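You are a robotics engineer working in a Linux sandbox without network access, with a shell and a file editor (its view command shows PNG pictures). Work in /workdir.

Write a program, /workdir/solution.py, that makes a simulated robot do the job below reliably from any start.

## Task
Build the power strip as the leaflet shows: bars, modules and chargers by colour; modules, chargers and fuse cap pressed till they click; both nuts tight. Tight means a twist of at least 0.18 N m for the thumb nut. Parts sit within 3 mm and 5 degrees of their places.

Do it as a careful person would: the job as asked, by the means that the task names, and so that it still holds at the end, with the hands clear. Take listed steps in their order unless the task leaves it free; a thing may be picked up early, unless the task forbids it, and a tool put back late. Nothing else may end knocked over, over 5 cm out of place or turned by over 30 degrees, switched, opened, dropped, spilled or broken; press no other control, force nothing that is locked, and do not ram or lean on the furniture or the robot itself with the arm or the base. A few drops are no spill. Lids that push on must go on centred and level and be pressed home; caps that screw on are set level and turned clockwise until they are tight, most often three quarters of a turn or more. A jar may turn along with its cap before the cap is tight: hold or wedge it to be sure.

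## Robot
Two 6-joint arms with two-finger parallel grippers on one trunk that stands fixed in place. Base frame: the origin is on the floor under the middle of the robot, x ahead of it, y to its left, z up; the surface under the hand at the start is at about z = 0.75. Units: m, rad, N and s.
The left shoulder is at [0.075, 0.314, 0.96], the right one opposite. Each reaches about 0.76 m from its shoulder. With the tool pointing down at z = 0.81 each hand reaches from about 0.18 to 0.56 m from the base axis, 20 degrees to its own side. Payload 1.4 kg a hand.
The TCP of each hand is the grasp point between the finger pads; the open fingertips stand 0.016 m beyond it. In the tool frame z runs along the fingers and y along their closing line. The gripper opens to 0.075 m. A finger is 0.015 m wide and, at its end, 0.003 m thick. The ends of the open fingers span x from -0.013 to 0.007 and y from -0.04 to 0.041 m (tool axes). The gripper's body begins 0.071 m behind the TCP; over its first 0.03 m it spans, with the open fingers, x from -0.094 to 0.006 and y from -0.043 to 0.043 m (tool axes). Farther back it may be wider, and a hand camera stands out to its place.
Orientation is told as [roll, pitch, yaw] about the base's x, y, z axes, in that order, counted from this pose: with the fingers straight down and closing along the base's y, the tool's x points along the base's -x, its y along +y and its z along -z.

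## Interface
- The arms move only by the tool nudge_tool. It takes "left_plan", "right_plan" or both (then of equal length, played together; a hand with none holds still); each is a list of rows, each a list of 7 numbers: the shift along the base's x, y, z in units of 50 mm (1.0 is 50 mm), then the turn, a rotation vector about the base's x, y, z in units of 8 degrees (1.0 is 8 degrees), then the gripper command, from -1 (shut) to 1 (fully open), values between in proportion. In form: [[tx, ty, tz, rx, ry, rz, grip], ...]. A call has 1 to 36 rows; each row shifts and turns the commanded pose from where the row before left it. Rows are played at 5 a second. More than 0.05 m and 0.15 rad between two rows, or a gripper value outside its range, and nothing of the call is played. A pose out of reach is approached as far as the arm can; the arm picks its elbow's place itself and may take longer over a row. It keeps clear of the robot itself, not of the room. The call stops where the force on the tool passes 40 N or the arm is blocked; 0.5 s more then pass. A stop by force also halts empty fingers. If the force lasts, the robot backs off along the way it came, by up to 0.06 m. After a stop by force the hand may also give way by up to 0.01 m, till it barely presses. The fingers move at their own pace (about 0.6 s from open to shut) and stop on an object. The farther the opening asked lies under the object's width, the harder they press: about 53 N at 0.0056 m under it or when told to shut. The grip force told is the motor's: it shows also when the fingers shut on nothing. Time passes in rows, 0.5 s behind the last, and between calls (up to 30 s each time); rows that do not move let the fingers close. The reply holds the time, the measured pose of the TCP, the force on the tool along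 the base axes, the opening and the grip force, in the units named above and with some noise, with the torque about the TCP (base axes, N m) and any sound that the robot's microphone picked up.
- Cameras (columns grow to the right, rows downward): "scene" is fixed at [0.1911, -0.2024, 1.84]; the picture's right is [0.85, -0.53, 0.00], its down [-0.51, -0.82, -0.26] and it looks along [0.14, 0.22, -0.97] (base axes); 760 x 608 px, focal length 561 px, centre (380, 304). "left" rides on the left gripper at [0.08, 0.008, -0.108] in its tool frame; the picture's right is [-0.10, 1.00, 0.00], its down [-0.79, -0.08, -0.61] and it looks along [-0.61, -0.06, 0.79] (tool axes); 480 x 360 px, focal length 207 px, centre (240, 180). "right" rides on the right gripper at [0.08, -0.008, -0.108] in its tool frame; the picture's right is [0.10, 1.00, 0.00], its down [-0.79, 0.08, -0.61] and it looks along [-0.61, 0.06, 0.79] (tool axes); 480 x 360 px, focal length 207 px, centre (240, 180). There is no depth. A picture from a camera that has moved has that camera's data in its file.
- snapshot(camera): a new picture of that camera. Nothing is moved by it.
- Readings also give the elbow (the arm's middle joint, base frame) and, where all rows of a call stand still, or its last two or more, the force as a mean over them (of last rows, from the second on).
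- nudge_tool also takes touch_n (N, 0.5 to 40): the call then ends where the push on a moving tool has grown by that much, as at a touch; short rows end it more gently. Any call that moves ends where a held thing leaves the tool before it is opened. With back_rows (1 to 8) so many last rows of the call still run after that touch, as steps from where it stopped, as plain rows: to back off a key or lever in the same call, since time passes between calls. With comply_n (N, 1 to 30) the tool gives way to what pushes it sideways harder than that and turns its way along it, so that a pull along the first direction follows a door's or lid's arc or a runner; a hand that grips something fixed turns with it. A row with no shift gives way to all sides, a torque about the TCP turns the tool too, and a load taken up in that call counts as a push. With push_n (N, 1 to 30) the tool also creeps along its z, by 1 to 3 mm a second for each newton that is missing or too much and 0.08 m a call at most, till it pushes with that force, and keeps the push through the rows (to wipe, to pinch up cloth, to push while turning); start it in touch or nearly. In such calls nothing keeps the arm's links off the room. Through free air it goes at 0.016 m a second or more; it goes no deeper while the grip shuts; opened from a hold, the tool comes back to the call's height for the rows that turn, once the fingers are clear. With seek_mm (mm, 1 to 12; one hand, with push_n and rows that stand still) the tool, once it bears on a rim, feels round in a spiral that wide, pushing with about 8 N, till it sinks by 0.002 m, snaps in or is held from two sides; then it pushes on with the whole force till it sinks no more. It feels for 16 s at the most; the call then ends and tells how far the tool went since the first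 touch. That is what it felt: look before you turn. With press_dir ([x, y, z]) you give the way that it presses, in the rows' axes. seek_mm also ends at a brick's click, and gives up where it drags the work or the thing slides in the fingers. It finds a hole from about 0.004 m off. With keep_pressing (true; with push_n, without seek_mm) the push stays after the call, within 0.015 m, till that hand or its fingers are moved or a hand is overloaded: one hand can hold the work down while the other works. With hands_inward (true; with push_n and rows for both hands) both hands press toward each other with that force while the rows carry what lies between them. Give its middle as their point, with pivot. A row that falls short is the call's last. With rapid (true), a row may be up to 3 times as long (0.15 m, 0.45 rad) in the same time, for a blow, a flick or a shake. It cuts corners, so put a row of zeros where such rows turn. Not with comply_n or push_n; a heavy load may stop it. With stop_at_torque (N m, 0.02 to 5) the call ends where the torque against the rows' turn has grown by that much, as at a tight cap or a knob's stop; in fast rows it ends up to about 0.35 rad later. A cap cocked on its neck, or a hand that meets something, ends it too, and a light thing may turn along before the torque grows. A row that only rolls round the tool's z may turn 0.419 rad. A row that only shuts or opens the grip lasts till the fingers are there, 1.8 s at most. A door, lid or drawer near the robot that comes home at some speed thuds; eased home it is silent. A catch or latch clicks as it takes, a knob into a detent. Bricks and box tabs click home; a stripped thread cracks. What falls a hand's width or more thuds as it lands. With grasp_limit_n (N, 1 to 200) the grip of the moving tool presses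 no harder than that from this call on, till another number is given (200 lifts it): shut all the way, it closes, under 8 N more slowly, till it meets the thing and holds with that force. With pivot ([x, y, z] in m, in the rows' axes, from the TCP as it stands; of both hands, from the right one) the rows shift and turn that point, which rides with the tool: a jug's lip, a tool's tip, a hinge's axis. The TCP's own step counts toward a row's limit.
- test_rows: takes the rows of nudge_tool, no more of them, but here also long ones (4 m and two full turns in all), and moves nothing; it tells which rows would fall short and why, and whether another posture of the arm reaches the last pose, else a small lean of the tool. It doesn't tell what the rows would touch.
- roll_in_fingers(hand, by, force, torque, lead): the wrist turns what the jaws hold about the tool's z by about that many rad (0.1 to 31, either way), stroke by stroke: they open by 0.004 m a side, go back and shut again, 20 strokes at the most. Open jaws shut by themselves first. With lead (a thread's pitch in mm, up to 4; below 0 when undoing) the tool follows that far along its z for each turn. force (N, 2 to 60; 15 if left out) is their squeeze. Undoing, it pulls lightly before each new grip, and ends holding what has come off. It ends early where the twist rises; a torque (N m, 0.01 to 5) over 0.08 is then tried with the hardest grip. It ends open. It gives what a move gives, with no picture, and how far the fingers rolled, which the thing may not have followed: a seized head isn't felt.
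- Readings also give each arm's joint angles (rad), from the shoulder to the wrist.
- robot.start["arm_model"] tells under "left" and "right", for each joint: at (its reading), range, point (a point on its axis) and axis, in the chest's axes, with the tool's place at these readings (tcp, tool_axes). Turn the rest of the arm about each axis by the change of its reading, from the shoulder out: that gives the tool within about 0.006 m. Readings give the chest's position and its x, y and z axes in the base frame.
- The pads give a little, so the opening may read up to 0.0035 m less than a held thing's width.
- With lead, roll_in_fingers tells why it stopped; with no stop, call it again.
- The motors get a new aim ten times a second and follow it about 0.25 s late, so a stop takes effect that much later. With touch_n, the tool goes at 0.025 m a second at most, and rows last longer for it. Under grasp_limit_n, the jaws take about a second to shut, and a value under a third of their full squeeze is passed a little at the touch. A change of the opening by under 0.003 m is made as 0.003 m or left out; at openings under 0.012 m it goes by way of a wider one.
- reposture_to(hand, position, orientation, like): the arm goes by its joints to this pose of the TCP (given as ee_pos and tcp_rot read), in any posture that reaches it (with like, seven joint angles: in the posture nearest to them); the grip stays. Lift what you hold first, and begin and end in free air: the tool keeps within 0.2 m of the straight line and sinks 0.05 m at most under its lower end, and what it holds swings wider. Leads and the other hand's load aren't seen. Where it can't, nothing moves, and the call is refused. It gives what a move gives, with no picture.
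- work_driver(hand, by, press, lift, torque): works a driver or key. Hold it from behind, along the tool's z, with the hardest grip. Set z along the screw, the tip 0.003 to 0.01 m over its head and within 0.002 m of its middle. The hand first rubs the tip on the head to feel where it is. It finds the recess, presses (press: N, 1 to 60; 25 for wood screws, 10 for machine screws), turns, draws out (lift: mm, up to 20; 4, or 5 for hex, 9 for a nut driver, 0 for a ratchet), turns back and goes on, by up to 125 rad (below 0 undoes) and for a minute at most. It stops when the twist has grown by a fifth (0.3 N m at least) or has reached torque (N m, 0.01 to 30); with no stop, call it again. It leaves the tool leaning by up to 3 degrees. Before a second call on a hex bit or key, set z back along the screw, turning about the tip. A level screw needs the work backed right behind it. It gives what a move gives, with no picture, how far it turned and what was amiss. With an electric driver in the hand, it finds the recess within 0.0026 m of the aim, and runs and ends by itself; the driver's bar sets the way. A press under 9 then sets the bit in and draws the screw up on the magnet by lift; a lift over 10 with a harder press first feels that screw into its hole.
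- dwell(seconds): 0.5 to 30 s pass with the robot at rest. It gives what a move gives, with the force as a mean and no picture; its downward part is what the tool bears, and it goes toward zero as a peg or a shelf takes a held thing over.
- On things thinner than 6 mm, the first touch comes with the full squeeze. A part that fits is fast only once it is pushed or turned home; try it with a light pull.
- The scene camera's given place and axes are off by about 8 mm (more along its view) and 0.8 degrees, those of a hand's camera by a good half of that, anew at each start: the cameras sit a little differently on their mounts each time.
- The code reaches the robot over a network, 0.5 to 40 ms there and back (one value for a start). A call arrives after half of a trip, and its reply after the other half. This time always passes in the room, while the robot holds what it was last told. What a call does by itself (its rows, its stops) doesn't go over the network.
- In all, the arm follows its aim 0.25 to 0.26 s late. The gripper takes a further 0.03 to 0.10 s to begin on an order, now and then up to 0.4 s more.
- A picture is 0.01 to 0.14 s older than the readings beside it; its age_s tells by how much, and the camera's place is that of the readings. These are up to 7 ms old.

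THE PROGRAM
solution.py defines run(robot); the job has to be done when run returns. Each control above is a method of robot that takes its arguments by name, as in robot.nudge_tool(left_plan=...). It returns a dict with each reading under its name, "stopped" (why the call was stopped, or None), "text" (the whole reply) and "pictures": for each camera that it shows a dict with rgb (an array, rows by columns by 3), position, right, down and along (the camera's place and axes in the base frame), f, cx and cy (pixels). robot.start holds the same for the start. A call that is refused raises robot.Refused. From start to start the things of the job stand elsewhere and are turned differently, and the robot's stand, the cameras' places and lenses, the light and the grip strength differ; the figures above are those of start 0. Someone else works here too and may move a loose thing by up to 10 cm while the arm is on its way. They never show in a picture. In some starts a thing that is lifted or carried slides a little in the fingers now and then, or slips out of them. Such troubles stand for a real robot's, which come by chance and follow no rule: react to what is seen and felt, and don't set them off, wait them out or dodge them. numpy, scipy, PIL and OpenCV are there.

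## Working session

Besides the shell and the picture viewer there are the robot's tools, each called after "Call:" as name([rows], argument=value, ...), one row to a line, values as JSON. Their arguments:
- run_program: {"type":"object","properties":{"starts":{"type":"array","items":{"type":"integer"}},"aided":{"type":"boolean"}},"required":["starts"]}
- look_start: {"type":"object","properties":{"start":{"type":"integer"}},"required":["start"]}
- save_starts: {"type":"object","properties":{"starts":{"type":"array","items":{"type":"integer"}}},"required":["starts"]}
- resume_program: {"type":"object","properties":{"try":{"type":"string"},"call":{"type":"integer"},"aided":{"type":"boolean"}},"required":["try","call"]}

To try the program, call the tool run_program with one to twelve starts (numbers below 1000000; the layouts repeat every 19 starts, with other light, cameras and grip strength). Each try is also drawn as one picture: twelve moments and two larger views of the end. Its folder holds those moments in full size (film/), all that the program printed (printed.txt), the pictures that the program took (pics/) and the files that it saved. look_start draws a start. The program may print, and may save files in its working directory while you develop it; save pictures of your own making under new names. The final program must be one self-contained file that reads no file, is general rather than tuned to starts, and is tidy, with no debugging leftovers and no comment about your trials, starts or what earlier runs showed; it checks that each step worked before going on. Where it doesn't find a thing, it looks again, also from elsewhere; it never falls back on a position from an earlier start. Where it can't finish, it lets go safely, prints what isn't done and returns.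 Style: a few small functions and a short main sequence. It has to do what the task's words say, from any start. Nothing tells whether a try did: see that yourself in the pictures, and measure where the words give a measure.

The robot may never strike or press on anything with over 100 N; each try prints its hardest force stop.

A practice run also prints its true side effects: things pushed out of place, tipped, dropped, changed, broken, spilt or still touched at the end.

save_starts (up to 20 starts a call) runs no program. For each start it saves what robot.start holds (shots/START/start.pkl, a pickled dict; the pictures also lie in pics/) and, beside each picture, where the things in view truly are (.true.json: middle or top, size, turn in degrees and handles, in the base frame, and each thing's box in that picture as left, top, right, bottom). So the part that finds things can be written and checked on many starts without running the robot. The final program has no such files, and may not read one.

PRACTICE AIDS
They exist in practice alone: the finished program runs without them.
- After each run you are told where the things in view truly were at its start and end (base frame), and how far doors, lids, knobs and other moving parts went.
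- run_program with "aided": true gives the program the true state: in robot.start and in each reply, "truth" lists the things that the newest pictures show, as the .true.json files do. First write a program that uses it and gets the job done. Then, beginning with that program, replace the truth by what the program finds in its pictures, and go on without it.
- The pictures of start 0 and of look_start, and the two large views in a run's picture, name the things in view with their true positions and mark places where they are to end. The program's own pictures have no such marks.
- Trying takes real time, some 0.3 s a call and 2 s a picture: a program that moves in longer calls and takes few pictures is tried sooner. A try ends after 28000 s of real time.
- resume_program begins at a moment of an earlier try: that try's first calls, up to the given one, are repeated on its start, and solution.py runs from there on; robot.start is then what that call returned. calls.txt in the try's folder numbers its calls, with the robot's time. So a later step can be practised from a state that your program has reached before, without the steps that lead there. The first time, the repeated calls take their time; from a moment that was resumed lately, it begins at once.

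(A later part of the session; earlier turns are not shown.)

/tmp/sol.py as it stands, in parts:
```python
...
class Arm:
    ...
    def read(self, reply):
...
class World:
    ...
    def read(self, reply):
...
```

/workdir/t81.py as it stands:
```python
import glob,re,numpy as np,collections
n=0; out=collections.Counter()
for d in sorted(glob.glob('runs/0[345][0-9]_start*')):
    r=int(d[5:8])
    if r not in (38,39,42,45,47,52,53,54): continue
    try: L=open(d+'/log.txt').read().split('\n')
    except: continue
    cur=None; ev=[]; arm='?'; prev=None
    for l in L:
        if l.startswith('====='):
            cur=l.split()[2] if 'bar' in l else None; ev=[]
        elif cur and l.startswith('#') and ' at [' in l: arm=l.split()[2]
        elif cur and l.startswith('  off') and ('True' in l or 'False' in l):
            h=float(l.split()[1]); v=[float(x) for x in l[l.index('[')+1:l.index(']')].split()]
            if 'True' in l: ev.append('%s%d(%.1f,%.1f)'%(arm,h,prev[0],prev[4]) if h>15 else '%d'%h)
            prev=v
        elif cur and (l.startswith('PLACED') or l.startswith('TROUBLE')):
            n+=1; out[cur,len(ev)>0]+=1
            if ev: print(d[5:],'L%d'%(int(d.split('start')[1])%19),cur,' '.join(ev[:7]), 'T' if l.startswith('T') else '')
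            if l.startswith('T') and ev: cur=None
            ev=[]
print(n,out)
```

Call:
run_program(starts=[220,226,150,204,218,127,129,191,214,208], aided=true)

```text
start 220: the program crashed; ended at 311 s after 262 calls; force stops 0; side effects: none; picture: runs/055_start220/film.png
truly, at the start (base frame, m): strip chassis middle [0.488, -0.029, 0.784], turned -87.0 degrees; brown bus bar middle [0.68, 0.112, 0.759], turned -88.0 degrees; green bus bar middle [0.629, 0.165, 0.761], turned -80.0 degrees; blue bus bar middle [0.563, 0.16, 0.761], turned -87.0 degrees; module deck middle [0.616, -0.274, 0.766], turned -84.0 degrees; face plate middle [0.347, -0.028, 0.764], turned -84.0 degrees; end block middle [0.368, -0.294, 0.76], turned -134.0 degrees; end block middle [0.424, -0.548, 0.76], turned -125.0 degrees; fuse module middle [0.436, 0.329, 0.766], turned -80.0 degrees; lamp module middle [0.403, 0.233, 0.765], turned -87.0 degrees; white socket module middle [0.337, 0.323, 0.764], turned -88.0 degrees; red socket module middle [0.487, 0.21, 0.764], turned -87.0 degrees; blue socket module middle [0.34, 0.212, 0.764], turned -82.0 degrees; usb module middle [0.503, 0.438, 0.764], turned -11.0 degrees; thumb nut middle [0.526, -0.317, 0.758], turned -160.0 degrees; thumb nut middle [0.718, -0.28, 0.758], turned -144.0 degrees
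truly, at the end (base frame, m): strip chassis middle [0.488, -0.029, 0.784], turned -87.0 degrees; module deck middle [0.487, -0.029, 0.782], turned -87.0 degrees; face plate middle [0.347, -0.028, 0.764], turned -84.0 degrees; end block middle [0.368, -0.294, 0.76], turned -134.0 degrees; end block middle [0.424, -0.548, 0.76], turned -125.0 degrees; cartridge fuse middle [0.498, 0.307, 0.769], turned -87.0 degrees; fuse module middle [0.436, 0.329, 0.766], turned -80.0 degrees; lamp module middle [0.403, 0.233, 0.765], turned -87.0 degrees; red socket module middle [0.487, 0.21, 0.764], turned -87.0 degrees; blue socket module middle [0.34, 0.212, 0.764], turned -82.0 degrees; thumb nut middle [0.526, -0.317, 0.758], turned -160.0 degrees; thumb nut middle [0.718, -0.28, 0.758], turned -144.0 degrees; white test charger middle [0.372, -0.38, 0.761], turned -96.0 degrees; red test charger middle [0.46, -0.254, 0.762], turned 112.0 degrees; blue test charger middle [0.47, -0.365, 0.784], turned -87.0 degrees; leaflet middle [0.825, 0.039, 0.883], turned -93.0 degrees
left 0
SystemError: experiment

start 226: the program crashed; ended at 315 s after 264 calls; force stops 0; side effects: none; picture: runs/055_start226/film.png
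truly, at the start (base frame, m): strip chassis middle [0.388, -0.079, 0.784], turned -87.0 degrees; brown bus bar middle [0.496, 0.112, 0.761], turned -87.0 degrees; green bus bar middle [0.559, 0.079, 0.759], turned -94.0 degrees; blue bus bar middle [0.463, 0.11, 0.761], turned -87.0 degrees; module deck middle [0.516, -0.287, 0.766], turned -87.0 degrees; face plate middle [0.249, -0.086, 0.764], turned -84.0 degrees; end block middle [0.28, -0.406, 0.76], turned 104.0 degrees; end block middle [0.276, -0.544, 0.76], turned -1.0 degrees; cartridge fuse middle [0.398, 0.257, 0.769], turned -87.0 degrees; fuse module middle [0.44, 0.312, 0.766], turned 102.0 degrees; lamp module middle [0.328, 0.181, 0.765], turned -77.0 degrees; white socket module middle [0.224, 0.311, 0.764], turned 91.0 degrees; red socket module middle [0.395, 0.176, 0.764], turned -84.0 degrees; blue socket module middle [0.254, 0.187, 0.764], turned -97.0 degrees; usb module middle [0.25, 0.382, 0.764], turned 140.0 degrees; thumb nut middle [0.719, -0.216, 0.758], turned 177.0 degrees
truly, at the end (base frame, m): strip chassis middle [0.388, -0.079, 0.784], turned -87.0 degrees; module deck middle [0.387, -0.08, 0.782], turned -87.0 degrees; face plate middle [0.249, -0.086, 0.764], turned -84.0 degrees; end block middle [0.28, -0.406, 0.76], turned 104.0 degrees; end block middle [0.276, -0.544, 0.76], turned -1.0 degrees; cartridge fuse middle [0.398, 0.257, 0.769], turned -87.0 degrees; fuse module middle [0.44, 0.312, 0.766], turned 102.0 degrees; lamp module middle [0.328, 0.181, 0.765], turned -77.0 degrees; white socket module middle [0.224, 0.311, 0.764], turned 91.0 degrees; red socket module middle [0.395, 0.176, 0.764], turned -84.0 degrees; blue socket module middle [0.254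, 0.187, 0.764], turned -97.0 degrees; usb module middle [0.25, 0.382, 0.764], turned 140.0 degrees; thumb nut middle [0.719, -0.216, 0.758], turned 177.0 degrees; thumb nut middle [0.453, -0.557, 0.758], turned 150.0 degrees; fuse cap middle [0.338, 0.282, 0.762], turned -137.0 degrees; white test charger middle [0.309, -0.481, 0.761], turned -26.0 degrees
left 0
SystemError: experiment

start 150: the program crashed; ended at 307 s after 260 calls; force stops 0; side effects: none; picture: runs/055_start150/film.png
truly, at the start (base frame, m): strip chassis middle [0.388, -0.079, 0.784], turned -87.0 degrees; brown bus bar middle [0.496, 0.112, 0.761], turned -87.0 degrees; green bus bar middle [0.559, 0.079, 0.759], turned -94.0 degrees; blue bus bar middle [0.463, 0.11, 0.761], turned -87.0 degrees; module deck middle [0.516, -0.287, 0.766], turned -87.0 degrees; face plate middle [0.249, -0.086, 0.764], turned -84.0 degrees; end block middle [0.28, -0.406, 0.76], turned 104.0 degrees; end block middle [0.276, -0.544, 0.76], turned -1.0 degrees; fuse module middle [0.44, 0.312, 0.766], turned 102.0 degrees; lamp module middle [0.328, 0.181, 0.765], turned -77.0 degrees; white socket module middle [0.224, 0.311, 0.764], turned 91.0 degrees; red socket module middle [0.395, 0.176, 0.764], turned -84.0 degrees; blue socket module middle [0.254, 0.187, 0.764], turned -97.0 degrees; usb module middle [0.25, 0.382, 0.764], turned 140.0 degrees; thumb nut middle [0.719, -0.216, 0.758], turned 177.0 degrees; thumb nut middle [0.453, -0.557, 0.758], turned 150.0 degrees
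truly, at the end (base frame, m): strip chassis middle [0.388, -0.079, 0.784], turned -87.0 degrees; module deck middle [0.387, -0.079, 0.782], turned -87.0 degrees; face plate middle [0.249, -0.086, 0.764], turned -84.0 degrees; end block middle [0.28, -0.406, 0.76], turned 104.0 degrees; end block middle [0.276, -0.544, 0.76], turned -1.0 degrees; cartridge fuse middle [0.398, 0.257, 0.769], turned -87.0 degrees; fuse module middle [0.44, 0.312, 0.766], turned 102.0 degrees; lamp module middle [0.328, 0.181, 0.765], turned -77.0 degrees; white socket module middle [0.224, 0.311, 0.764], turned 91.0 degrees; red socket module middle [0.395, 0.176, 0.764], turned -84.0 degrees; blue socket module middle [0.254, 0.187, 0.764], turned -97.0 degrees; thumb nut middle [0.719, -0.216, 0.758], turned 177.0 degrees; thumb nut middle [0.453, -0.557, 0.758], turned 150.0 degrees; fuse cap middle [0.338, 0.282, 0.762], turned -137.0 degrees; white test charger middle [0.309, -0.481, 0.761], turned -26.0 degrees; red test charger middle [0.419, -0.332, 0.761], turned -40.0 degrees
left 0
SystemError: experiment

start 204: the program crashed; ended at 308 s after 264 calls; force stops 0; side effects: none; picture: runs/055_start204/film.png
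truly, at the start (base frame, m): strip chassis middle [0.438, -0.079, 0.784], turned -87.0 degrees; brown bus bar middle [0.546, 0.112, 0.761], turned -87.0 degrees; green bus bar middle [0.6, 0.087, 0.76], turned -95.0 degrees; blue bus bar middle [0.513, 0.11, 0.761], turned -87.0 degrees; module deck middle [0.582, -0.284, 0.766], turned -89.0 degrees; face plate middle [0.309, -0.13, 0.764], turned -86.0 degrees; end block middle [0.333, -0.42, 0.76], turned -42.0 degrees; end block middle [0.325, -0.551, 0.76], turned 32.0 degrees; fuse module middle [0.306, 0.227, 0.766], turned -67.0 degrees; lamp module middle [0.385, 0.21, 0.765], turned -106.0 degrees; white socket module middle [0.292, 0.324, 0.764], turned 56.0 degrees; red socket module middle [0.452, 0.178, 0.764], turned 2.0 degrees; blue socket module middle [0.299, 0.116, 0.764], turned -112.0 degrees; usb module middle [0.42, 0.343, 0.764], turned -43.0 degrees; thumb nut middle [0.516, -0.558, 0.758], turned -10.0 degrees; thumb nut middle [0.426, -0.548, 0.758], turned -3.0 degrees
truly, at the end (base frame, m): strip chassis middle [0.438, -0.079, 0.784], turned -87.0 degrees; module deck middle [0.437, -0.079, 0.782], turned -87.0 degrees; face plate middle [0.309, -0.13, 0.764], turned -86.0 degrees; end block middle [0.333, -0.42, 0.76], turned -42.0 degrees; end block middle [0.325, -0.551, 0.76], turned 32.0 degrees; cartridge fuse middle [0.448, 0.257, 0.769], turned -87.0 degrees; fuse module middle [0.306, 0.227, 0.766], turned -67.0 degrees; lamp module middle [0.385, 0.21, 0.765], turned -106.0 degrees; white socket module middle [0.292, 0.324, 0.764], turned 56.0 degrees; red socket module middle [0.452, 0.178, 0.764], turned 2.0 degrees; blue socket module middle [0.299, 0.116, 0.764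], turned -112.0 degrees; usb module middle [0.42, 0.343, 0.764], turned -43.0 degrees; thumb nut middle [0.516, -0.558, 0.758], turned -10.0 degrees; thumb nut middle [0.426, -0.548, 0.758], turned -3.0 degrees; fuse cap middle [0.252, 0.42, 0.762], turned 5.0 degrees; white test charger middle [0.423, -0.473, 0.784], turned -87.0 degrees
left 0
SystemError: experiment

start 218: the program crashed; ended at 390 s after 310 calls; force stops 0; side effects: none; picture: runs/055_start218/film.png
truly, at the start (base frame, m): strip chassis middle [0.476, 0.035, 0.784], turned -87.0 degrees; brown bus bar middle [0.596, 0.212, 0.761], turned -87.0 degrees; green bus bar middle [0.636, 0.21, 0.761], turned -87.0 degrees; blue bus bar middle [0.563, 0.21, 0.761], turned -87.0 degrees; module deck middle [0.624, -0.187, 0.766], turned -91.0 degrees; face plate middle [0.373, 0.015, 0.764], turned -87.0 degrees; end block middle [0.377, -0.221, 0.76], turned -59.0 degrees; end block middle [0.372, -0.405, 0.76], turned -64.0 degrees; fuse module middle [0.387, 0.356, 0.766], turned -93.0 degrees; lamp module middle [0.425, 0.292, 0.765], turned -88.0 degrees; white socket module middle [0.442, 0.433, 0.764], turned 121.0 degrees; red socket module middle [0.505, 0.311, 0.765], turned 74.0 degrees; blue socket module middle [0.355, 0.273, 0.764], turned -95.0 degrees; usb module middle [0.573, 0.496, 0.764], turned 81.0 degrees; thumb nut middle [0.542, -0.282, 0.758], turned 87.0 degrees; thumb nut middle [0.515, -0.464, 0.758], turned 130.0 degrees
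truly, at the end (base frame, m): strip chassis middle [0.476, 0.035, 0.784], turned -87.0 degrees; brown bus bar middle [0.457, 0.035, 0.767], turned -87.0 degrees; module deck middle [0.475, 0.035, 0.782], turned -87.0 degrees; face plate middle [0.373, 0.015, 0.764], turned -87.0 degrees; end block middle [0.377, -0.221, 0.76], turned -59.0 degrees; end block middle [0.372, -0.405, 0.76], turned -64.0 degrees; cartridge fuse middle [0.498, 0.357, 0.769], turned -87.0 degrees; fuse module middle [0.387, 0.356, 0.766], turned -93.0 degrees; lamp module middle [0.425, 0.292, 0.765], turned -88.0 degrees; white socket module middle [0.442, 0.433, 0.764], turned 121.0 degrees; red socket module middle [0.505, 0.311, 0.765], turned 74.0 degrees; usb module middle [0.573, 0.496, 0.764], turned 81.0 degrees; thumb nut middle [0.542, -0.282, 0.758], turned 87.0 degrees; thumb nut middle [0.515, -0.464, 0.758], turned 130.0 degrees; white test charger middle [0.473, -0.373, 0.784], turned -87.0 degrees; red test charger middle [0.467, -0.257, 0.784], turned -87.0 degrees
green bar: the arm was stopped
left 0
SystemError: experiment

start 127: the program crashed; ended at 315 s after 267 calls; force stops 0; side effects: none; picture: runs/055_start127/film.png
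truly, at the start (base frame, m): strip chassis middle [0.388, -0.029, 0.784], turned -87.0 degrees; brown bus bar middle [0.496, 0.162, 0.761], turned -87.0 degrees; green bus bar middle [0.585, 0.119, 0.759], turned -95.0 degrees; blue bus bar middle [0.463, 0.16, 0.761], turned -87.0 degrees; module deck middle [0.512, -0.228, 0.766], turned -89.0 degrees; face plate middle [0.28, -0.027, 0.764], turned -88.0 degrees; end block middle [0.274, -0.348, 0.76], turned 143.0 degrees; end block middle [0.329, -0.432, 0.76], turned -175.0 degrees; fuse module middle [0.317, 0.34, 0.766], turned -91.0 degrees; lamp module middle [0.324, 0.236, 0.765], turned -77.0 degrees; white socket module middle [0.223, 0.295, 0.764], turned -21.0 degrees; red socket module middle [0.402, 0.222, 0.764], turned -94.0 degrees; blue socket module middle [0.25, 0.225, 0.764], turned -78.0 degrees; usb module middle [0.253, 0.395, 0.764], turned -174.0 degrees; thumb nut middle [0.427, -0.391, 0.758], turned -132.0 degrees; thumb nut middle [0.281, -0.463, 0.758], turned -134.0 degrees
truly, at the end (base frame, m): strip chassis middle [0.388, -0.029, 0.784], turned -87.0 degrees; module deck middle [0.388, -0.029, 0.782], turned -87.0 degrees; face plate middle [0.28, -0.027, 0.764], turned -88.0 degrees; end block middle [0.274, -0.348, 0.76], turned 143.0 degrees; end block middle [0.329, -0.432, 0.76], turned -175.0 degrees; cartridge fuse middle [0.398, 0.307, 0.769], turned -87.0 degrees; fuse module middle [0.317, 0.34, 0.766], turned -91.0 degrees; lamp module middle [0.324, 0.236, 0.765], turned -77.0 degrees; white socket module middle [0.223, 0.295, 0.764], turned -21.0 degrees; red socket module middle [0.402, 0.222, 0.764], turned -94.0 degrees; blue socket module middle [0.25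, 0.225, 0.764], turned -78.0 degrees; usb module middle [0.253, 0.395, 0.764], turned -174.0 degrees; thumb nut middle [0.427, -0.391, 0.758], turned -132.0 degrees; thumb nut middle [0.281, -0.463, 0.758], turned -134.0 degrees; fuse cap middle [0.283, 0.455, 0.762], turned -108.0 degrees; white test charger middle [0.35, -0.541, 0.761], turned 175.0 degrees
left 0
SystemError: experiment

start 129: the program crashed; ended at 328 s after 276 calls; force stops 0; side effects: none; picture: runs/055_start129/film.png
truly, at the start (base frame, m): strip chassis middle [0.382, 0.035, 0.784], turned -85.0 degrees; brown bus bar middle [0.496, 0.212, 0.761], turned -87.0 degrees; green bus bar middle [0.54, 0.209, 0.761], turned -94.0 degrees; blue bus bar middle [0.463, 0.21, 0.761], turned -87.0 degrees; module deck middle [0.522, -0.147, 0.766], turned -93.0 degrees; face plate middle [0.273, 0.015, 0.764], turned -87.0 degrees; end block middle [0.29, -0.279, 0.76], turned 171.0 degrees; end block middle [0.287, -0.4, 0.76], turned -129.0 degrees; cartridge fuse middle [0.398, 0.357, 0.769], turned -87.0 degrees; fuse module middle [0.332, 0.348, 0.766], turned -84.0 degrees; lamp module middle [0.343, 0.279, 0.765], turned -82.0 degrees; white socket module middle [0.237, 0.353, 0.764], turned 129.0 degrees; red socket module middle [0.407, 0.298, 0.764], turned -95.0 degrees; blue socket module middle [0.249, 0.25, 0.764], turned -110.0 degrees; usb module middle [0.425, 0.44, 0.764], turned -12.0 degrees; thumb nut middle [0.407, -0.448, 0.758], turned -169.0 degrees
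truly, at the end (base frame, m): strip chassis middle [0.382, 0.035, 0.784], turned -85.0 degrees; brown bus bar middle [0.363, 0.032, 0.767], turned -85.0 degrees; module deck middle [0.382, 0.035, 0.782], turned -85.0 degrees; face plate middle [0.273, 0.015, 0.764], turned -87.0 degrees; end block middle [0.29, -0.279, 0.76], turned 171.0 degrees; end block middle [0.287, -0.4, 0.76], turned -129.0 degrees; cartridge fuse middle [0.398, 0.357, 0.769], turned -87.0 degrees; fuse module middle [0.332, 0.348, 0.766], turned -84.0 degrees; lamp module middle [0.343, 0.279, 0.765], turned -82.0 degrees; white socket module middle [0.237, 0.353, 0.764], turned 129.0 degrees; red socket module middle [0.407, 0.298, 0.764], turned -95.0 degrees; blue socket module middle [0.249, 0.25, 0.764], turned -110.0 degrees; usb module middle [0.425, 0.44, 0.764], turned -12.0 degrees; thumb nut middle [0.407, -0.448, 0.758], turned -169.0 degrees; thumb nut middle [0.439, -0.293, 0.758], turned 7.0 degrees; white test charger middle [0.442, -0.375, 0.761], turned -173.0 degrees
left 0
SystemError: experiment

start 191: the program crashed; ended at 394 s after 248 calls; force stops 0; side effects: none; picture: runs/055_start191/film.png
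truly, at the start (base frame, m): strip chassis middle [0.538, -0.029, 0.784], turned -87.0 degrees; brown bus bar middle [0.646, 0.162, 0.761], turned -87.0 degrees; green bus bar middle [0.679, 0.164, 0.761], turned -87.0 degrees; blue bus bar middle [0.613, 0.16, 0.761], turned -87.0 degrees; module deck middle [0.669, -0.192, 0.766], turned -91.0 degrees; face plate middle [0.398, -0.034, 0.764], turned -84.0 degrees; end block middle [0.415, -0.278, 0.76], turned 153.0 degrees; end block middle [0.659, -0.435, 0.76], turned -161.0 degrees; fuse module middle [0.436, 0.306, 0.766], turned -79.0 degrees; lamp module middle [0.477, 0.236, 0.765], turned -167.0 degrees; white socket module middle [0.453, 0.374, 0.764], turned -83.0 degrees; red socket module middle [0.546, 0.254, 0.764], turned -78.0 degrees; blue socket module middle [0.385, 0.213, 0.764], turned -64.0 degrees; usb module middle [0.531, 0.388, 0.764], turned -131.0 degrees; thumb nut middle [0.573, -0.317, 0.758], turned -107.0 degrees; thumb nut middle [0.462, -0.516, 0.758], turned -116.0 degrees
truly, at the end (base frame, m): strip chassis middle [0.538, -0.029, 0.784], turned -87.0 degrees; brown bus bar middle [0.519, -0.03, 0.767], turned -87.0 degrees; green bus bar middle [0.716, 0.166, 0.751], turned -85.0 degrees; blue bus bar middle [0.557, -0.027, 0.767], turned -87.0 degrees; module deck middle [0.669, -0.192, 0.766], turned -91.0 degrees; face plate middle [0.398, -0.034, 0.764], turned -84.0 degrees; end block middle [0.415, -0.278, 0.76], turned 153.0 degrees; end block middle [0.659, -0.435, 0.76], turned -161.0 degrees; cartridge fuse middle [0.548, 0.307, 0.769], turned -87.0 degrees; fuse module middle [0.436, 0.306, 0.766], turned -79.0 degrees; lamp module middle [0.477, 0.236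, 0.765], turned -167.0 degrees; white socket module middle [0.453, 0.374, 0.764], turned -83.0 degrees; red socket module middle [0.546, 0.254, 0.764], turned -78.0 degrees; blue socket module middle [0.385, 0.213, 0.764], turned -64.0 degrees; usb module middle [0.531, 0.388, 0.764], turned -131.0 degrees; thumb nut middle [0.573, -0.317, 0.758], turned -107.0 degrees
green bar: the arm was stopped
green bar: no hand can bring it to its place
green bar: no hand can bring it to its place
green bar: no hand can bring it to its place
green bar: no hand can bring it to its place
green bar: no hand can bring it to its place
green bar: no hand can bring it to its place
green bar: no hand can bring it to its place
green bar: no hand can bring it to its place
green bar: no hand can bring it to its place
left 2
SystemError: experiment

start 214: the program crashed; ended at 292 s after 230 calls; force stops 0; side effects: none; picture: runs/055_start214/film.png
truly, at the start (base frame, m): strip chassis middle [0.538, -0.079, 0.784], turned -87.0 degrees; brown bus bar middle [0.646, 0.112, 0.761], turned -87.0 degrees; green bus bar middle [0.679, 0.114, 0.761], turned -87.0 degrees; blue bus bar middle [0.613, 0.11, 0.761], turned -87.0 degrees; module deck middle [0.673, -0.248, 0.766], turned -88.0 degrees; face plate middle [0.423, -0.085, 0.764], turned -87.0 degrees; end block middle [0.402, -0.357, 0.76], turned -92.0 degrees; end block middle [0.398, -0.433, 0.76], turned 42.0 degrees; fuse module middle [0.496, 0.29, 0.766], turned -111.0 degrees; lamp module middle [0.473, 0.183, 0.765], turned -71.0 degrees; white socket module middle [0.397, 0.284, 0.764], turned 43.0 degrees; red socket module middle [0.547, 0.161, 0.764], turned 5.0 degrees; blue socket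 module middle [0.397, 0.194, 0.764], turned -111.0 degrees; usb module middle [0.4, 0.362, 0.764], turned -99.0 degrees; thumb nut middle [0.663, -0.521, 0.758], turned 106.0 degrees; thumb nut middle [0.438, -0.555, 0.758], turned 76.0 degrees
truly, at the end (base frame, m): strip chassis middle [0.538, -0.079, 0.784], turned -87.0 degrees; brown bus bar middle [0.519, -0.081, 0.767], turned -87.0 degrees; module deck middle [0.538, -0.079, 0.782], turned -87.0 degrees; face plate middle [0.423, -0.085, 0.764], turned -87.0 degrees; end block middle [0.402, -0.357, 0.76], turned -92.0 degrees; end block middle [0.398, -0.433, 0.76], turned 42.0 degrees; cartridge fuse middle [0.548, 0.257, 0.769], turned -87.0 degrees; fuse module middle [0.496, 0.29, 0.766], turned -111.0 degrees; lamp module middle [0.473, 0.183, 0.765], turned -71.0 degrees; white socket module middle [0.397, 0.284, 0.764], turned 43.0 degrees; red socket module middle [0.547, 0.161, 0.764], turned 5.0 degrees; blue socket module middle [0.397, 0.194, 0.764], turned -111.0 degrees; usb module middle [0.4, 0.362, 0.764], turned -99.0 degrees; thumb nut middle [0.663, -0.521, 0.758], turned 106.0 degrees; thumb nut middle [0.438, -0.555, 0.758], turned 76.0 degrees; fuse cap middle [0.745, 0.221, 0.762], turned 174.0 degrees
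left 0
SystemError: experiment

start 208: the program crashed; ended at 292 s after 239 calls; force stops 0; side effects: none; picture: runs/055_start208/film.png
truly, at the start (base frame, m): strip chassis middle [0.538, -0.029, 0.784], turned -87.0 degrees; brown bus bar middle [0.646, 0.162, 0.761], turned -87.0 degrees; green bus bar middle [0.711, 0.187, 0.759], turned -82.0 degrees; blue bus bar middle [0.613, 0.16, 0.761], turned -87.0 degrees; module deck middle [0.665, -0.227, 0.766], turned -93.0 degrees; face plate middle [0.414, -0.07, 0.764], turned -86.0 degrees; end block middle [0.399, -0.334, 0.76], turned -16.0 degrees; end block middle [0.407, -0.458, 0.76], turned 21.0 degrees; fuse module middle [0.51, 0.358, 0.766], turned -109.0 degrees; lamp module middle [0.401, 0.243, 0.765], turned -86.0 degrees; white socket module middle [0.372, 0.32, 0.764], turned 121.0 degrees; red socket module middle [0.537, 0.217, 0.764], turned -2.0 degrees; blue socket module middle [0.377, 0.168, 0.764], turned -150.0 degrees; usb module middle [0.518, 0.463, 0.764], turned -156.0 degrees; thumb nut middle [0.574, -0.327, 0.758], turned -77.0 degrees; thumb nut middle [0.49, -0.253, 0.758], turned -94.0 degrees
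truly, at the end (base frame, m): strip chassis middle [0.538, -0.029, 0.784], turned -87.0 degrees; brown bus bar middle [0.519, -0.031, 0.767], turned -87.0 degrees; module deck middle [0.537, -0.029, 0.782], turned -87.0 degrees; face plate middle [0.414, -0.07, 0.764], turned -86.0 degrees; end block middle [0.399, -0.334, 0.76], turned -16.0 degrees; end block middle [0.407, -0.458, 0.76], turned 21.0 degrees; cartridge fuse middle [0.548, 0.307, 0.769], turned -87.0 degrees; fuse module middle [0.51, 0.358, 0.766], turned -109.0 degrees; lamp module middle [0.401, 0.243, 0.765], turned -86.0 degrees; white socket module middle [0.372, 0.32, 0.764], turned 121.0 degrees; red socket module middle [0.537, 0.217, 0.764], turned -2.0 degrees; blue socket module middle [0.377, 0.168, 0.764], turned -150.0 degrees; thumb nut middle [0.574, -0.327, 0.758], turned -77.0 degrees; thumb nut middle [0.49, -0.253, 0.758], turned -94.0 degrees; fuse cap middle [0.427, 0.391, 0.762], turned 76.0 degrees; white test charger middle [0.537, -0.512, 0.761], turned 92.0 degrees
left 0
SystemError: experiment
```

```bash
cd /workdir; ./sm 055; sed -i 's/if r not in (38,39,42,45,47,52,53,54)/if r<int(__import__("sys").argv[1])/' t81.py; python3 t81.py 55; ./st 055_start191 'install green' 30 '^see|shot|route|KEEP' 230; ./st 054_start229 'install green' 30 '^see|shot|route|KEEP' 230
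```

```text
== 127 L13 #267: broBA:h1 greBA bluBA DE
== 129 L15 #276: broBA greBA:h1 bluBA DE
== 150 L17 #260: broBA greBA bluBA DE
== 191 L1 #248: broBA greBA {#108 5 (left hand): the held thing left the tool; the commanded pose is now the } <<green bar: the arm was stopped>> <<green bar: no hand can bring it to its place>> bluBA:h1 <<green bar: no hand can bring it to its place>> <<green bar: no hand can bring it to its place>> <<green bar: no hand can bring it to its place>> <<green bar: no hand can bring it to its place>> <<green bar: no hand can bring it to its place>> <<green bar: no hand can bring it to its place>> <<green bar: no hand can bring it to its place>> <<green bar: no hand can bring it to its place>>
== 204 L14 #264: broBA:h1 greBA bluBA DE
== 208 L18 #239: broBA greBA bluBA DE
== 214 L5 #230: broBA greBA bluBA DE
== 218 L9 #310: broBA:h1 greBA {#134 7 (left hand): the held thing left the tool; the commanded pose is now the } <<green bar: the arm was stopped>> bluBA DE
== 220 L11 #262: broBA:h1 greBA bluBA DE
== 226 L17 #264: broBA:h1 greBA bluBA DE
055_start127 L13 brown l22(2.5,-0.4) 
055_start129 L15 green l20(1.5,-0.3) 
055_start191 L1 blue 8 
055_start204 L14 brown l22(2.6,-1.0) 
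055_start218 L9 brown l19(2.8,-0.7) 
055_start220 L11 brown 4 
055_start226 L17 brown 11 
40 Counter({('blue', False): 17, ('green', False): 11, ('brown', True): 5, ('brown', False): 5, ('green', True): 1, ('blue', True): 1})
===== install green bar
way green bar 22.3396 [(0, 4242, 3)] 4 2
#95 161.0 r 14 at [261.6 -478.2 950. ] lag [-4.6 -0.6 1.3] F [1.4 -0.9 -0.1] w 20.1
#96 163.4 l 9 at [659.9 241.6 820.2] lag [1.5 -1.1 -2.5] F [-2. 0.2 -0.1] w 28.1
#98 164.9 l 4 at [665.6 241.6 800.4] lag [0.9 -1.3 -3.9] F [-2.2 -0.3 -0.1] w 17.5
 miss [1.9 1.5 3.3 -0.2 -0.4 0.2]
#99 165.9 l 2 at [663.1 238.9 797.4] lag [-0.9 -0.4 -5.2] F [0.6 0.2 0.1] w 17.5
 miss [-0.6 -1.2 0.2 -0. 0.2 -0.2]
#101 167.0 l 2 at [663.4 239.5 797.1] lag [1.4 1. 1.3] F [1.4 -0.6 0. ] w 17.5
 miss [-0.1 -0.7 -0.1 -0. 0.2 -0.1]
#102 168.1 l 3 at [671.4 238.9 775.7] lag [2.5 1.4 -2.7] F [-1.4 0.3 -0.1] w 17.5
 miss [-0.5 -1.7 0.5 -0.2 -0.1 -0.1]
#103 169.3 l 3 at [671. 238.9 771.8] lag [-6.3 1.7 -18.5] F [-2.6 0.8 3.1] w 17.1
 TRUE green bar est [680.1 170.1 761.5] 93.1 true {[0.679, 0.164, 0.761], 'yaw': -87.0, 'tilt': 0}
#105 171.7 l 2 {G: 6} at [672.5 239.3 770.1] lag [-7.3 1. -16.7] F [-2.1 0.4 2.9] w 5.3
#106 173.7 l 7 at [668.7 240.1 781.9] lag [5.7 -1.3 22. ] F [-2.2 -0.4 -3.2] w 4.9
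#108 175.3 l 5 at [686.2 237.5 821.8] lag [-1.5 0.7 -2.7] F [-0.8 -0.2 0.3] w 0.0 stopped in row 5 (left hand): the held thing left the tool
TROUBLE green bar: the arm was stopped
#109 177.4 l 2 {G: 200} at [686.1 237.5 821.8] lag [-1.4 0.7 -2.7] F [-0.4 0.2 0.2] w 14.8
#110 178.9 l 5 at [669.1 236.2 864.3] lag [-2.7 -0.7 -0.3] F [2.1 0.2 0.5] w 14.8
#111 182.5 l 15 at [516.9 239.8 924.5] lag [-2.7 1.8 -2.5] F [3.6 -0.5 0.2] w 74.9
#113 184.8 l 8 at [564.1 385.9 936. ] lag [-1.8 3.9 -5.5] F [-3.7 -0.6 -1.2] w 74.9 felt [3.9 -3.5 10.6 1. -1.4 0.6]
#115 188.2 l 14 at [453.1 81.8 944.8] lag [-2.8 1.6 -1. ] F [1.1 -0.6 -0.1] w 74.9
#117 191.4 l 13 at [388.6 267.8 928.5] lag [1.3 0.2 -3.6] F [1.5 -0.4 0.5] w 74.9
discover green bar [0.39, 0.21, 0.19, 0.14, 0.1]
discover green bar [0.81, 0.12, 0.12, 0.12, 0.09]
discover green bar [0.81, 0.12, 0.11, 0.11, 0.1]
guess green bar [694.3 168.3 761. ] [-0. -0.4 0.9] 0.5466
guess green bar [694.3 168.3 761. ] [-0. -0.4 0.9] 0.6495
guess green bar [694.3 168.3 761. ] [-0. -0.4 0.9] 0.3825
===== install green bar
way green bar 21.7299 [(0, 4256, 3)] 4 2
#103 163.2 r 14 at [261.7 -478.8 949.4] lag [-3.2 -2.2 0.8] F [0.1 -0.7 0.8] w 20.0
#104 165.6 l 9 at [657.8 237.5 817.6] lag [1.8 -1.5 3.7] F [1.2 0. -0.1] w 28.4
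#106 167.0 l 3 at [666.4 235.7 798.8] lag [1.4 -0.9 -0.8] F [-1.7 0.3 -0.1] w 17.4
 miss [1.9 0.1 2.3 -0.2 -0. 0. ]
#107 167.9 l 2 at [666.3 234.3 797.4] lag [-0.6 -0.6 2.8] F [1.5 -0.7 0.6] w 17.4
 miss [1.8 -1.3 1. -0.1 -0.2 -0. ]
#108 168.8 l 2 at [662.5 234.8 794.6] lag [1.9 0.8 4.8] F [2. 0. -0.5] w 17.4
 miss [-2. -0.7 -1.8 -0.1 0.2 -0.1]
#109 169.8 l 2 at [664.8 235.1 797.6] lag [0.3 0.8 -1.4] F [-1.4 -0.4 -0.3] w 17.4
 miss [0.3 -0.5 1.2 0. -0.1 -0.1]
#111 170.9 l 2 at [665.1 234.3 796.9] lag [-0. 1.8 0.1] F [0.4 -0.2 0.4] w 17.4
 miss [0.5 -1.4 0.6 -0.2 -0.1 0. ]
#112 171.8 l 2 at [662.9 235.5 794.5] lag [1. 1.8 1.4] F [2.9 0. -1.3] w 17.4 felt [5.2 -3.3 7.8 -0.4 -1.5 -0.5]
 miss [-1.7 -0.2 -1.7 0.2 0.3 -0.1]
#113 172.8 l 2 at [665.1 235.4 796.3] lag [2.9 0.6 3.5] F [-0.3 -0.2 0.3] w 17.4
 miss [0.5 -0.3 0.1 -0.1 -0.2 0.1]
#114 173.9 l 3 at [672. 235.5 777.1] lag [2.8 1.8 -2.3] F [-1.6 0.1 0.1] w 17.4
 miss [-2.1 -0.7 1.9 0.1 -0. 0.2]
#115 175.0 l 3 at [672. 235. 772.9] lag [-4.4 -0.2 -18. ] F [-1.6 1.1 2.5] w 17.4
 TRUE green bar est [683.1 166.9 760.9] 92.8 true None
#117 176.7 l 2 {G: 6} at [674.3 235. 772.7] lag [-6. -0.3 -17.3] F [-1.3 0.4 3.3] w 5.8 felt [-10.7 2.4 -5.1 0.4 2.3 0.5]
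#118 179.2 l 7 at [668.9 235.6 791.1] lag [8.7 0.8 17.3] F [-0.3 -0.1 -0.6] w 3.2 felt [-5.9 -1.8 -13.1 0.2 1.3 -0.3]
#119 180.1 l 2 {G: 200} at [668.8 235.4 791.9] lag [8.7 0.6 16.5] F [1.3 -0.2 -0.8] w 2.3 felt [-5.1 0.3 -11.1 0.1 1.3 0.5]
 TRUE green bar est [677.6 166.3 779.7] 93.9 true None
in hand [-0.2 0.6 2.9 0.7 1.8 -0.6] 0.0023
#122 182.7 l 14 at [625.2 149.6 838. ] lag [0.3 -0.1 0.5] F [-0.1 0.2 -0.1] w 0.0 stopped in row 6 (left hand): the held thing left the tool
TROUBLE green bar: the arm was stopped
#123 184.7 l 2 {G: 200} at [625.2 149.7 838. ] lag [0.2 -0.3 0.5] F [0.2 -0.1 -0.2] w 15.1
```

```bash
cd /workdir && cat > t84.py <<'E'
import glob,re,sys,numpy as np
def P(l):
    m=re.search(r'at \[(.*?)\].*F \[(.*?)\] w ([\d.]+)',l); return np.array(m[1].split(),float),np.array(m[2].split(),float),float(m[3])
rows=[]
for d in sorted(glob.glob('runs/0[3-9][0-9]_start*')):
    if int(d[5:8])<int(sys.argv[1]): continue
    try: L=open(d+'/log.txt').read().split('\n')
    except: continue
    for i,l in enumerate(L):
        if l.startswith('====='): cur=l[14:]
        if "'grasp_limit_n': 6}" in l and 'bar' in cur:
            a,f,w=P(l); s=''
            if w>10: continue
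            for m in L[i+1:i+14]:
                if m.startswith('#') and ' at [' in m:
                    b,g,v=P(m)
                    if 'grasp_limit' in m: s+=' G%.1f'%v
                    else: s+=' (dx%.0f dz%.0f F%.0f w%.1f)'%(b[0]-a[0],b[2]-a[2],g[2],v)
                if m.startswith('in hand'): s+=re.sub(' +',' ',m[7:m.index(']')+1]); break
                if m.startswith('TROUBLE'): s+=m; break
            rows.append((a[0],d[5:].replace('start',''),'L%d'%(int(d.split('start')[1])%19),cur[:3],'w%.1f'%w,s))
for r in sorted(rows):
    if r[0]>float(sys.argv[2]): print(*r)
print(len(rows))
E
python3 t84.py 39 620
```

```text
627.2 039_144 L11 gre w2.8  (dx-3 dz24 F-2 w2.8) G2.2 [ 0. 0. -1.1 0.2 0.5 0.2]
628.0 055_220 L11 gre w2.8  (dx-4 dz23 F-2 w2.9) G2.3 [ 2.1 -0.1 -0.2 0.3 0.7 0.2]
630.1 045_206 L16 gre w3.8  (dx-1 dz9 F-3 w3.4) (dx4 dz38 F-1 w2.9) (dx3 dz36 F-1 w2.9) G2.1 [-0.7 0.2 -1.1 0.7 0.1 -0.6]
630.2 044_168 L16 gre w3.6  (dx-4 dz23 F-3 w2.9) G2.2 [-0.1 0.2 -1.3 0.7 0.1 -0.5]
630.3 054_225 L16 gre w3.6  (dx-4 dz15 F-2 w2.9) (dx4 dz40 F-1 w2.9) (dx2 dz38 F-1 w2.9) G2.3 [-1.7 -0.1 -0.4 0.5 -1. 0.1]
636.4 055_218 L9 gre w2.8  (dx-2 dz28 F-1 w2.9) G2.2 [-0.9 0. -0.4 0.9 0.2 -0.4]
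637.0 044_161 L9 gre w2.7  (dx-5 dz24 F-0 w2.7) G2.7 [ 0.2 0.1 1. -0.2 -0.3 0.1]
637.1 047_218 L9 gre w2.5  (dx-2 dz22 F-0 w2.9) G2.2 [-0.1 0. -1.5 0.7 0. -0.2]
637.2 039_142 L9 gre w2.9  (dx-4 dz25 F-1 w2.9) G2.3 [-0.8 0.1 -0.8 0.8 0.3 -0.2]
637.3 042_199 L9 gre w2.9  (dx-3 dz26 F-2 w2.9) G2.2 [-1. -0. -1.9 0. -0.2 0.1]
640.2 055_191 L1 bro w3.4  (dx-4 dz20 F-1 w3.0) G2.3 [-2.9 0.6 0.9 0.3 2.6 -0.4]
642.3 055_208 L18 bro w3.5  (dx-4 dz20 F-1 w2.9) G2.2 [-1.8 -0.1 1.6 -0.2 2.3 0.1]
642.5 041_153 L1 bro w3.4  (dx-2 dz30 F-1 w2.9) G2.3 [-2.3 -0.1 1.1 -0. 0.1 -0.2]
642.8 042_195 L5 bro w3.6  (dx-4 dz21 F-1 w2.9) G2.2 [-1.7 0.4 2.6 -0.1 2.7 -0.1]
643.0 044_153 L1 bro w3.6  (dx-5 dz23 F-1 w2.9) G2.3 [ 0.4 -0.2 0.8 0. 0.3 -0.2]
643.4 055_214 L5 bro w3.4  (dx-3 dz21 F-0 w3.0) G2.3 [-2.2 0.9 3.1 0.1 2. -0.2]
643.5 042_191 L1 bro w3.4  (dx-4 dz22 F-1 w3.0) G2.3 [-0.9 0.7 0.3 -1.5 2. -0.2]
643.5 047_214 L5 bro w4.4  (dx-4 dz24 F-1 w3.4) G2.3 [-1. 1. 1.8 0.2 2.9 -0.4]
643.8 039_170 L18 bro w3.4  (dx-4 dz23 F-2 w2.9) G2.1 [-0.5 0.2 2.2 0.1 0.8 -0.5]
643.8 047_210 L1 bro w3.4  (dx-4 dz20 F-1 w3.0) G2.3 [-2.7 0.5 1.2 -0.9 1.8 -0.2]
644.3 054_229 L1 bro w3.5  (dx-3 dz20 F-2 w2.9) G2.3 [-1.4 0.3 0.9 -0.8 1.6 -0.1]
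645.2 039_151 L18 bro w3.4  (dx-4 dz22 F-1 w3.0) G2.3 [-2.7 0.5 2.6 -1.9 2.4 0.2]
646.5 045_208 L18 bro w3.0  (dx-3 dz16 F-1 w2.9) G2.1 [-2.5 0.3 1.4 0.1 -0.6 -0.4]
646.9 054_227 L18 bro w3.2  (dx-3 dz19 F-1 w2.9) G2.2 [-1.5 0.3 1. -1.3 1.3 -0. ]
657.5 054_229 L1 gre w2.9  (dx-3 dz23 F-1 w2.9) G2.3 [-2.4 -0.4 1.4 0.9 0.3 -0.2]
671.1 041_162 L10 gre w2.6  (dx-3 dz23 F-1 w2.6) G2.6 [ 0.5 0.1 -1.4 0. 0.1 0. ]
672.2 045_201 L11 bro w2.5  (dx-5 dz22 F-2 w2.5) G2.5 [-2.5 -0.2 0.6 0. -0.6 0.5]
672.3 039_143 L10 gre w2.8  (dx-5 dz22 F-1 w2.8) G2.2 [ 1. 0.2 -0.7 -0. 0.1 0. ]
672.5 054_220 L11 bro w2.5  (dx-4 dz21 F-1 w2.5) G2.5 [-0.3 0.1 1.7 0.4 -0.8 0.3]
672.5 055_191 L1 gre w5.3  (dx-4 dz12 F-3 w4.9) (dx14 dz52 F0 w0.0)TROUBLE green bar: the arm was stopped
672.7 044_162 L10 gre w2.6  (dx-3 dz25 F-1 w2.6) G2.6 [ 1.3 0. -0.3 -0. 0.2 0. ]
673.0 047_219 L10 gre w2.9  (dx-4 dz22 F-1 w2.9) G2.2 [ 1.2 0.1 0.1 0.1 0.3 -0. ]
673.5 045_200 L10 gre w3.0  (dx-3 dz24 F-1 w3.0) G2.4 [ 0.8 0.1 -0.3 -0.1 -1.6 0. ]
673.8 039_144 L11 bro w2.8  (dx-3 dz21 F-1 w2.8) G2.2 [-0.2 -0.1 -0.3 0.1 -0.9 0.2]
673.9 044_153 L1 gre w5.2  (dx-4 dz13 F-1 w4.7) (dx2 dz37 F-2 w4.4) (dx-2 dz34 F-1 w3.9) G2.3 [-1.4 0.2 1.9 0.1 2.5 0.1]
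674.0 041_153 L1 gre w6.0  (dx-3 dz26 F-0 w0.0)TROUBLE green bar the arm was stopped
674.0 055_220 L11 bro w2.8  (dx-3 dz22 F-1 w2.8) G2.3 [-1. 0.2 -1.1 0.4 -0.2 -0.1]
674.3 041_153 L1 gre w5.7  (dx-4 dz18 F-1 w2.9) G2.1 [-0.7 0.3 -0.4 0.6 1.2 -0.1]
674.3 054_229 L1 gre w5.8  (dx-5 dz18 F-1 w3.2) G2.3 [-0.2 0.6 2.9 0.7 1.8 -0.6]
675.1 042_191 L1 gre w5.3  (dx-4 dz15 F-2 w4.6) (dx5 dz40 F-1 w3.0) (dx0 dz34 F-0 w3.0) G2.3 [-0.8 1.1 1. -0.7 3.6 -0.4]
675.2 042_195 L5 gre w5.9  (dx-4 dz19 F-2 w4.8) G3.1 [-1.4 -0.6 2.2 3.3 1.7 -1.3]
675.7 055_214 L5 gre w5.3  (dx-4 dz22 F-0 w4.2) G2.3 [-1.1 1.2 3.4 0.5 1.2 -0.8]
675.8 047_214 L5 gre w5.3  (dx-5 dz19 F-2 w4.4) G2.1 [-0.1 1.1 3.6 0.9 1.9 -1.1]
676.1 044_153 L1 gre w6.0  (dx-2 dz24 F0 w0.0)TROUBLE green bar the arm was stopped
677.1 047_210 L1 gre w6.1  (dx-3 dz12 F-2 w5.3) (dx11 dz50 F-1 w2.7) (dx10 dz49 F-0 w2.7) G2.3 [-1.5 1.3 3.5 -1.5 3.6 0.1]
700.0 054_227 L18 gre w2.9  (dx-2 dz24 F-2 w2.9) G2.2 [-1.9 0.1 1. 0.4 -0. -0.1]
700.3 045_208 L18 gre w2.9  (dx-4 dz22 F-1 w2.9) G2.2 [-2.3 -0.7 1.7 0.9 -0.2 0.1]
702.1 055_208 L18 gre w2.9  (dx-4 dz22 F-1 w2.9) G2.2 [-1.2 -0.8 1.8 1. -1. -0.1]
702.2 039_170 L18 gre w2.6  (dx-6 dz20 F-1 w2.6) G2.6 [-0.2 -0.5 2.8 0.5 -0.6 0.1]
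704.3 039_151 L18 gre w2.7  (dx-6 dz21 F-0 w2.7) G2.7 [ 1.7 0. 1.5 -0.1 -1.2 -0.2]
93
```

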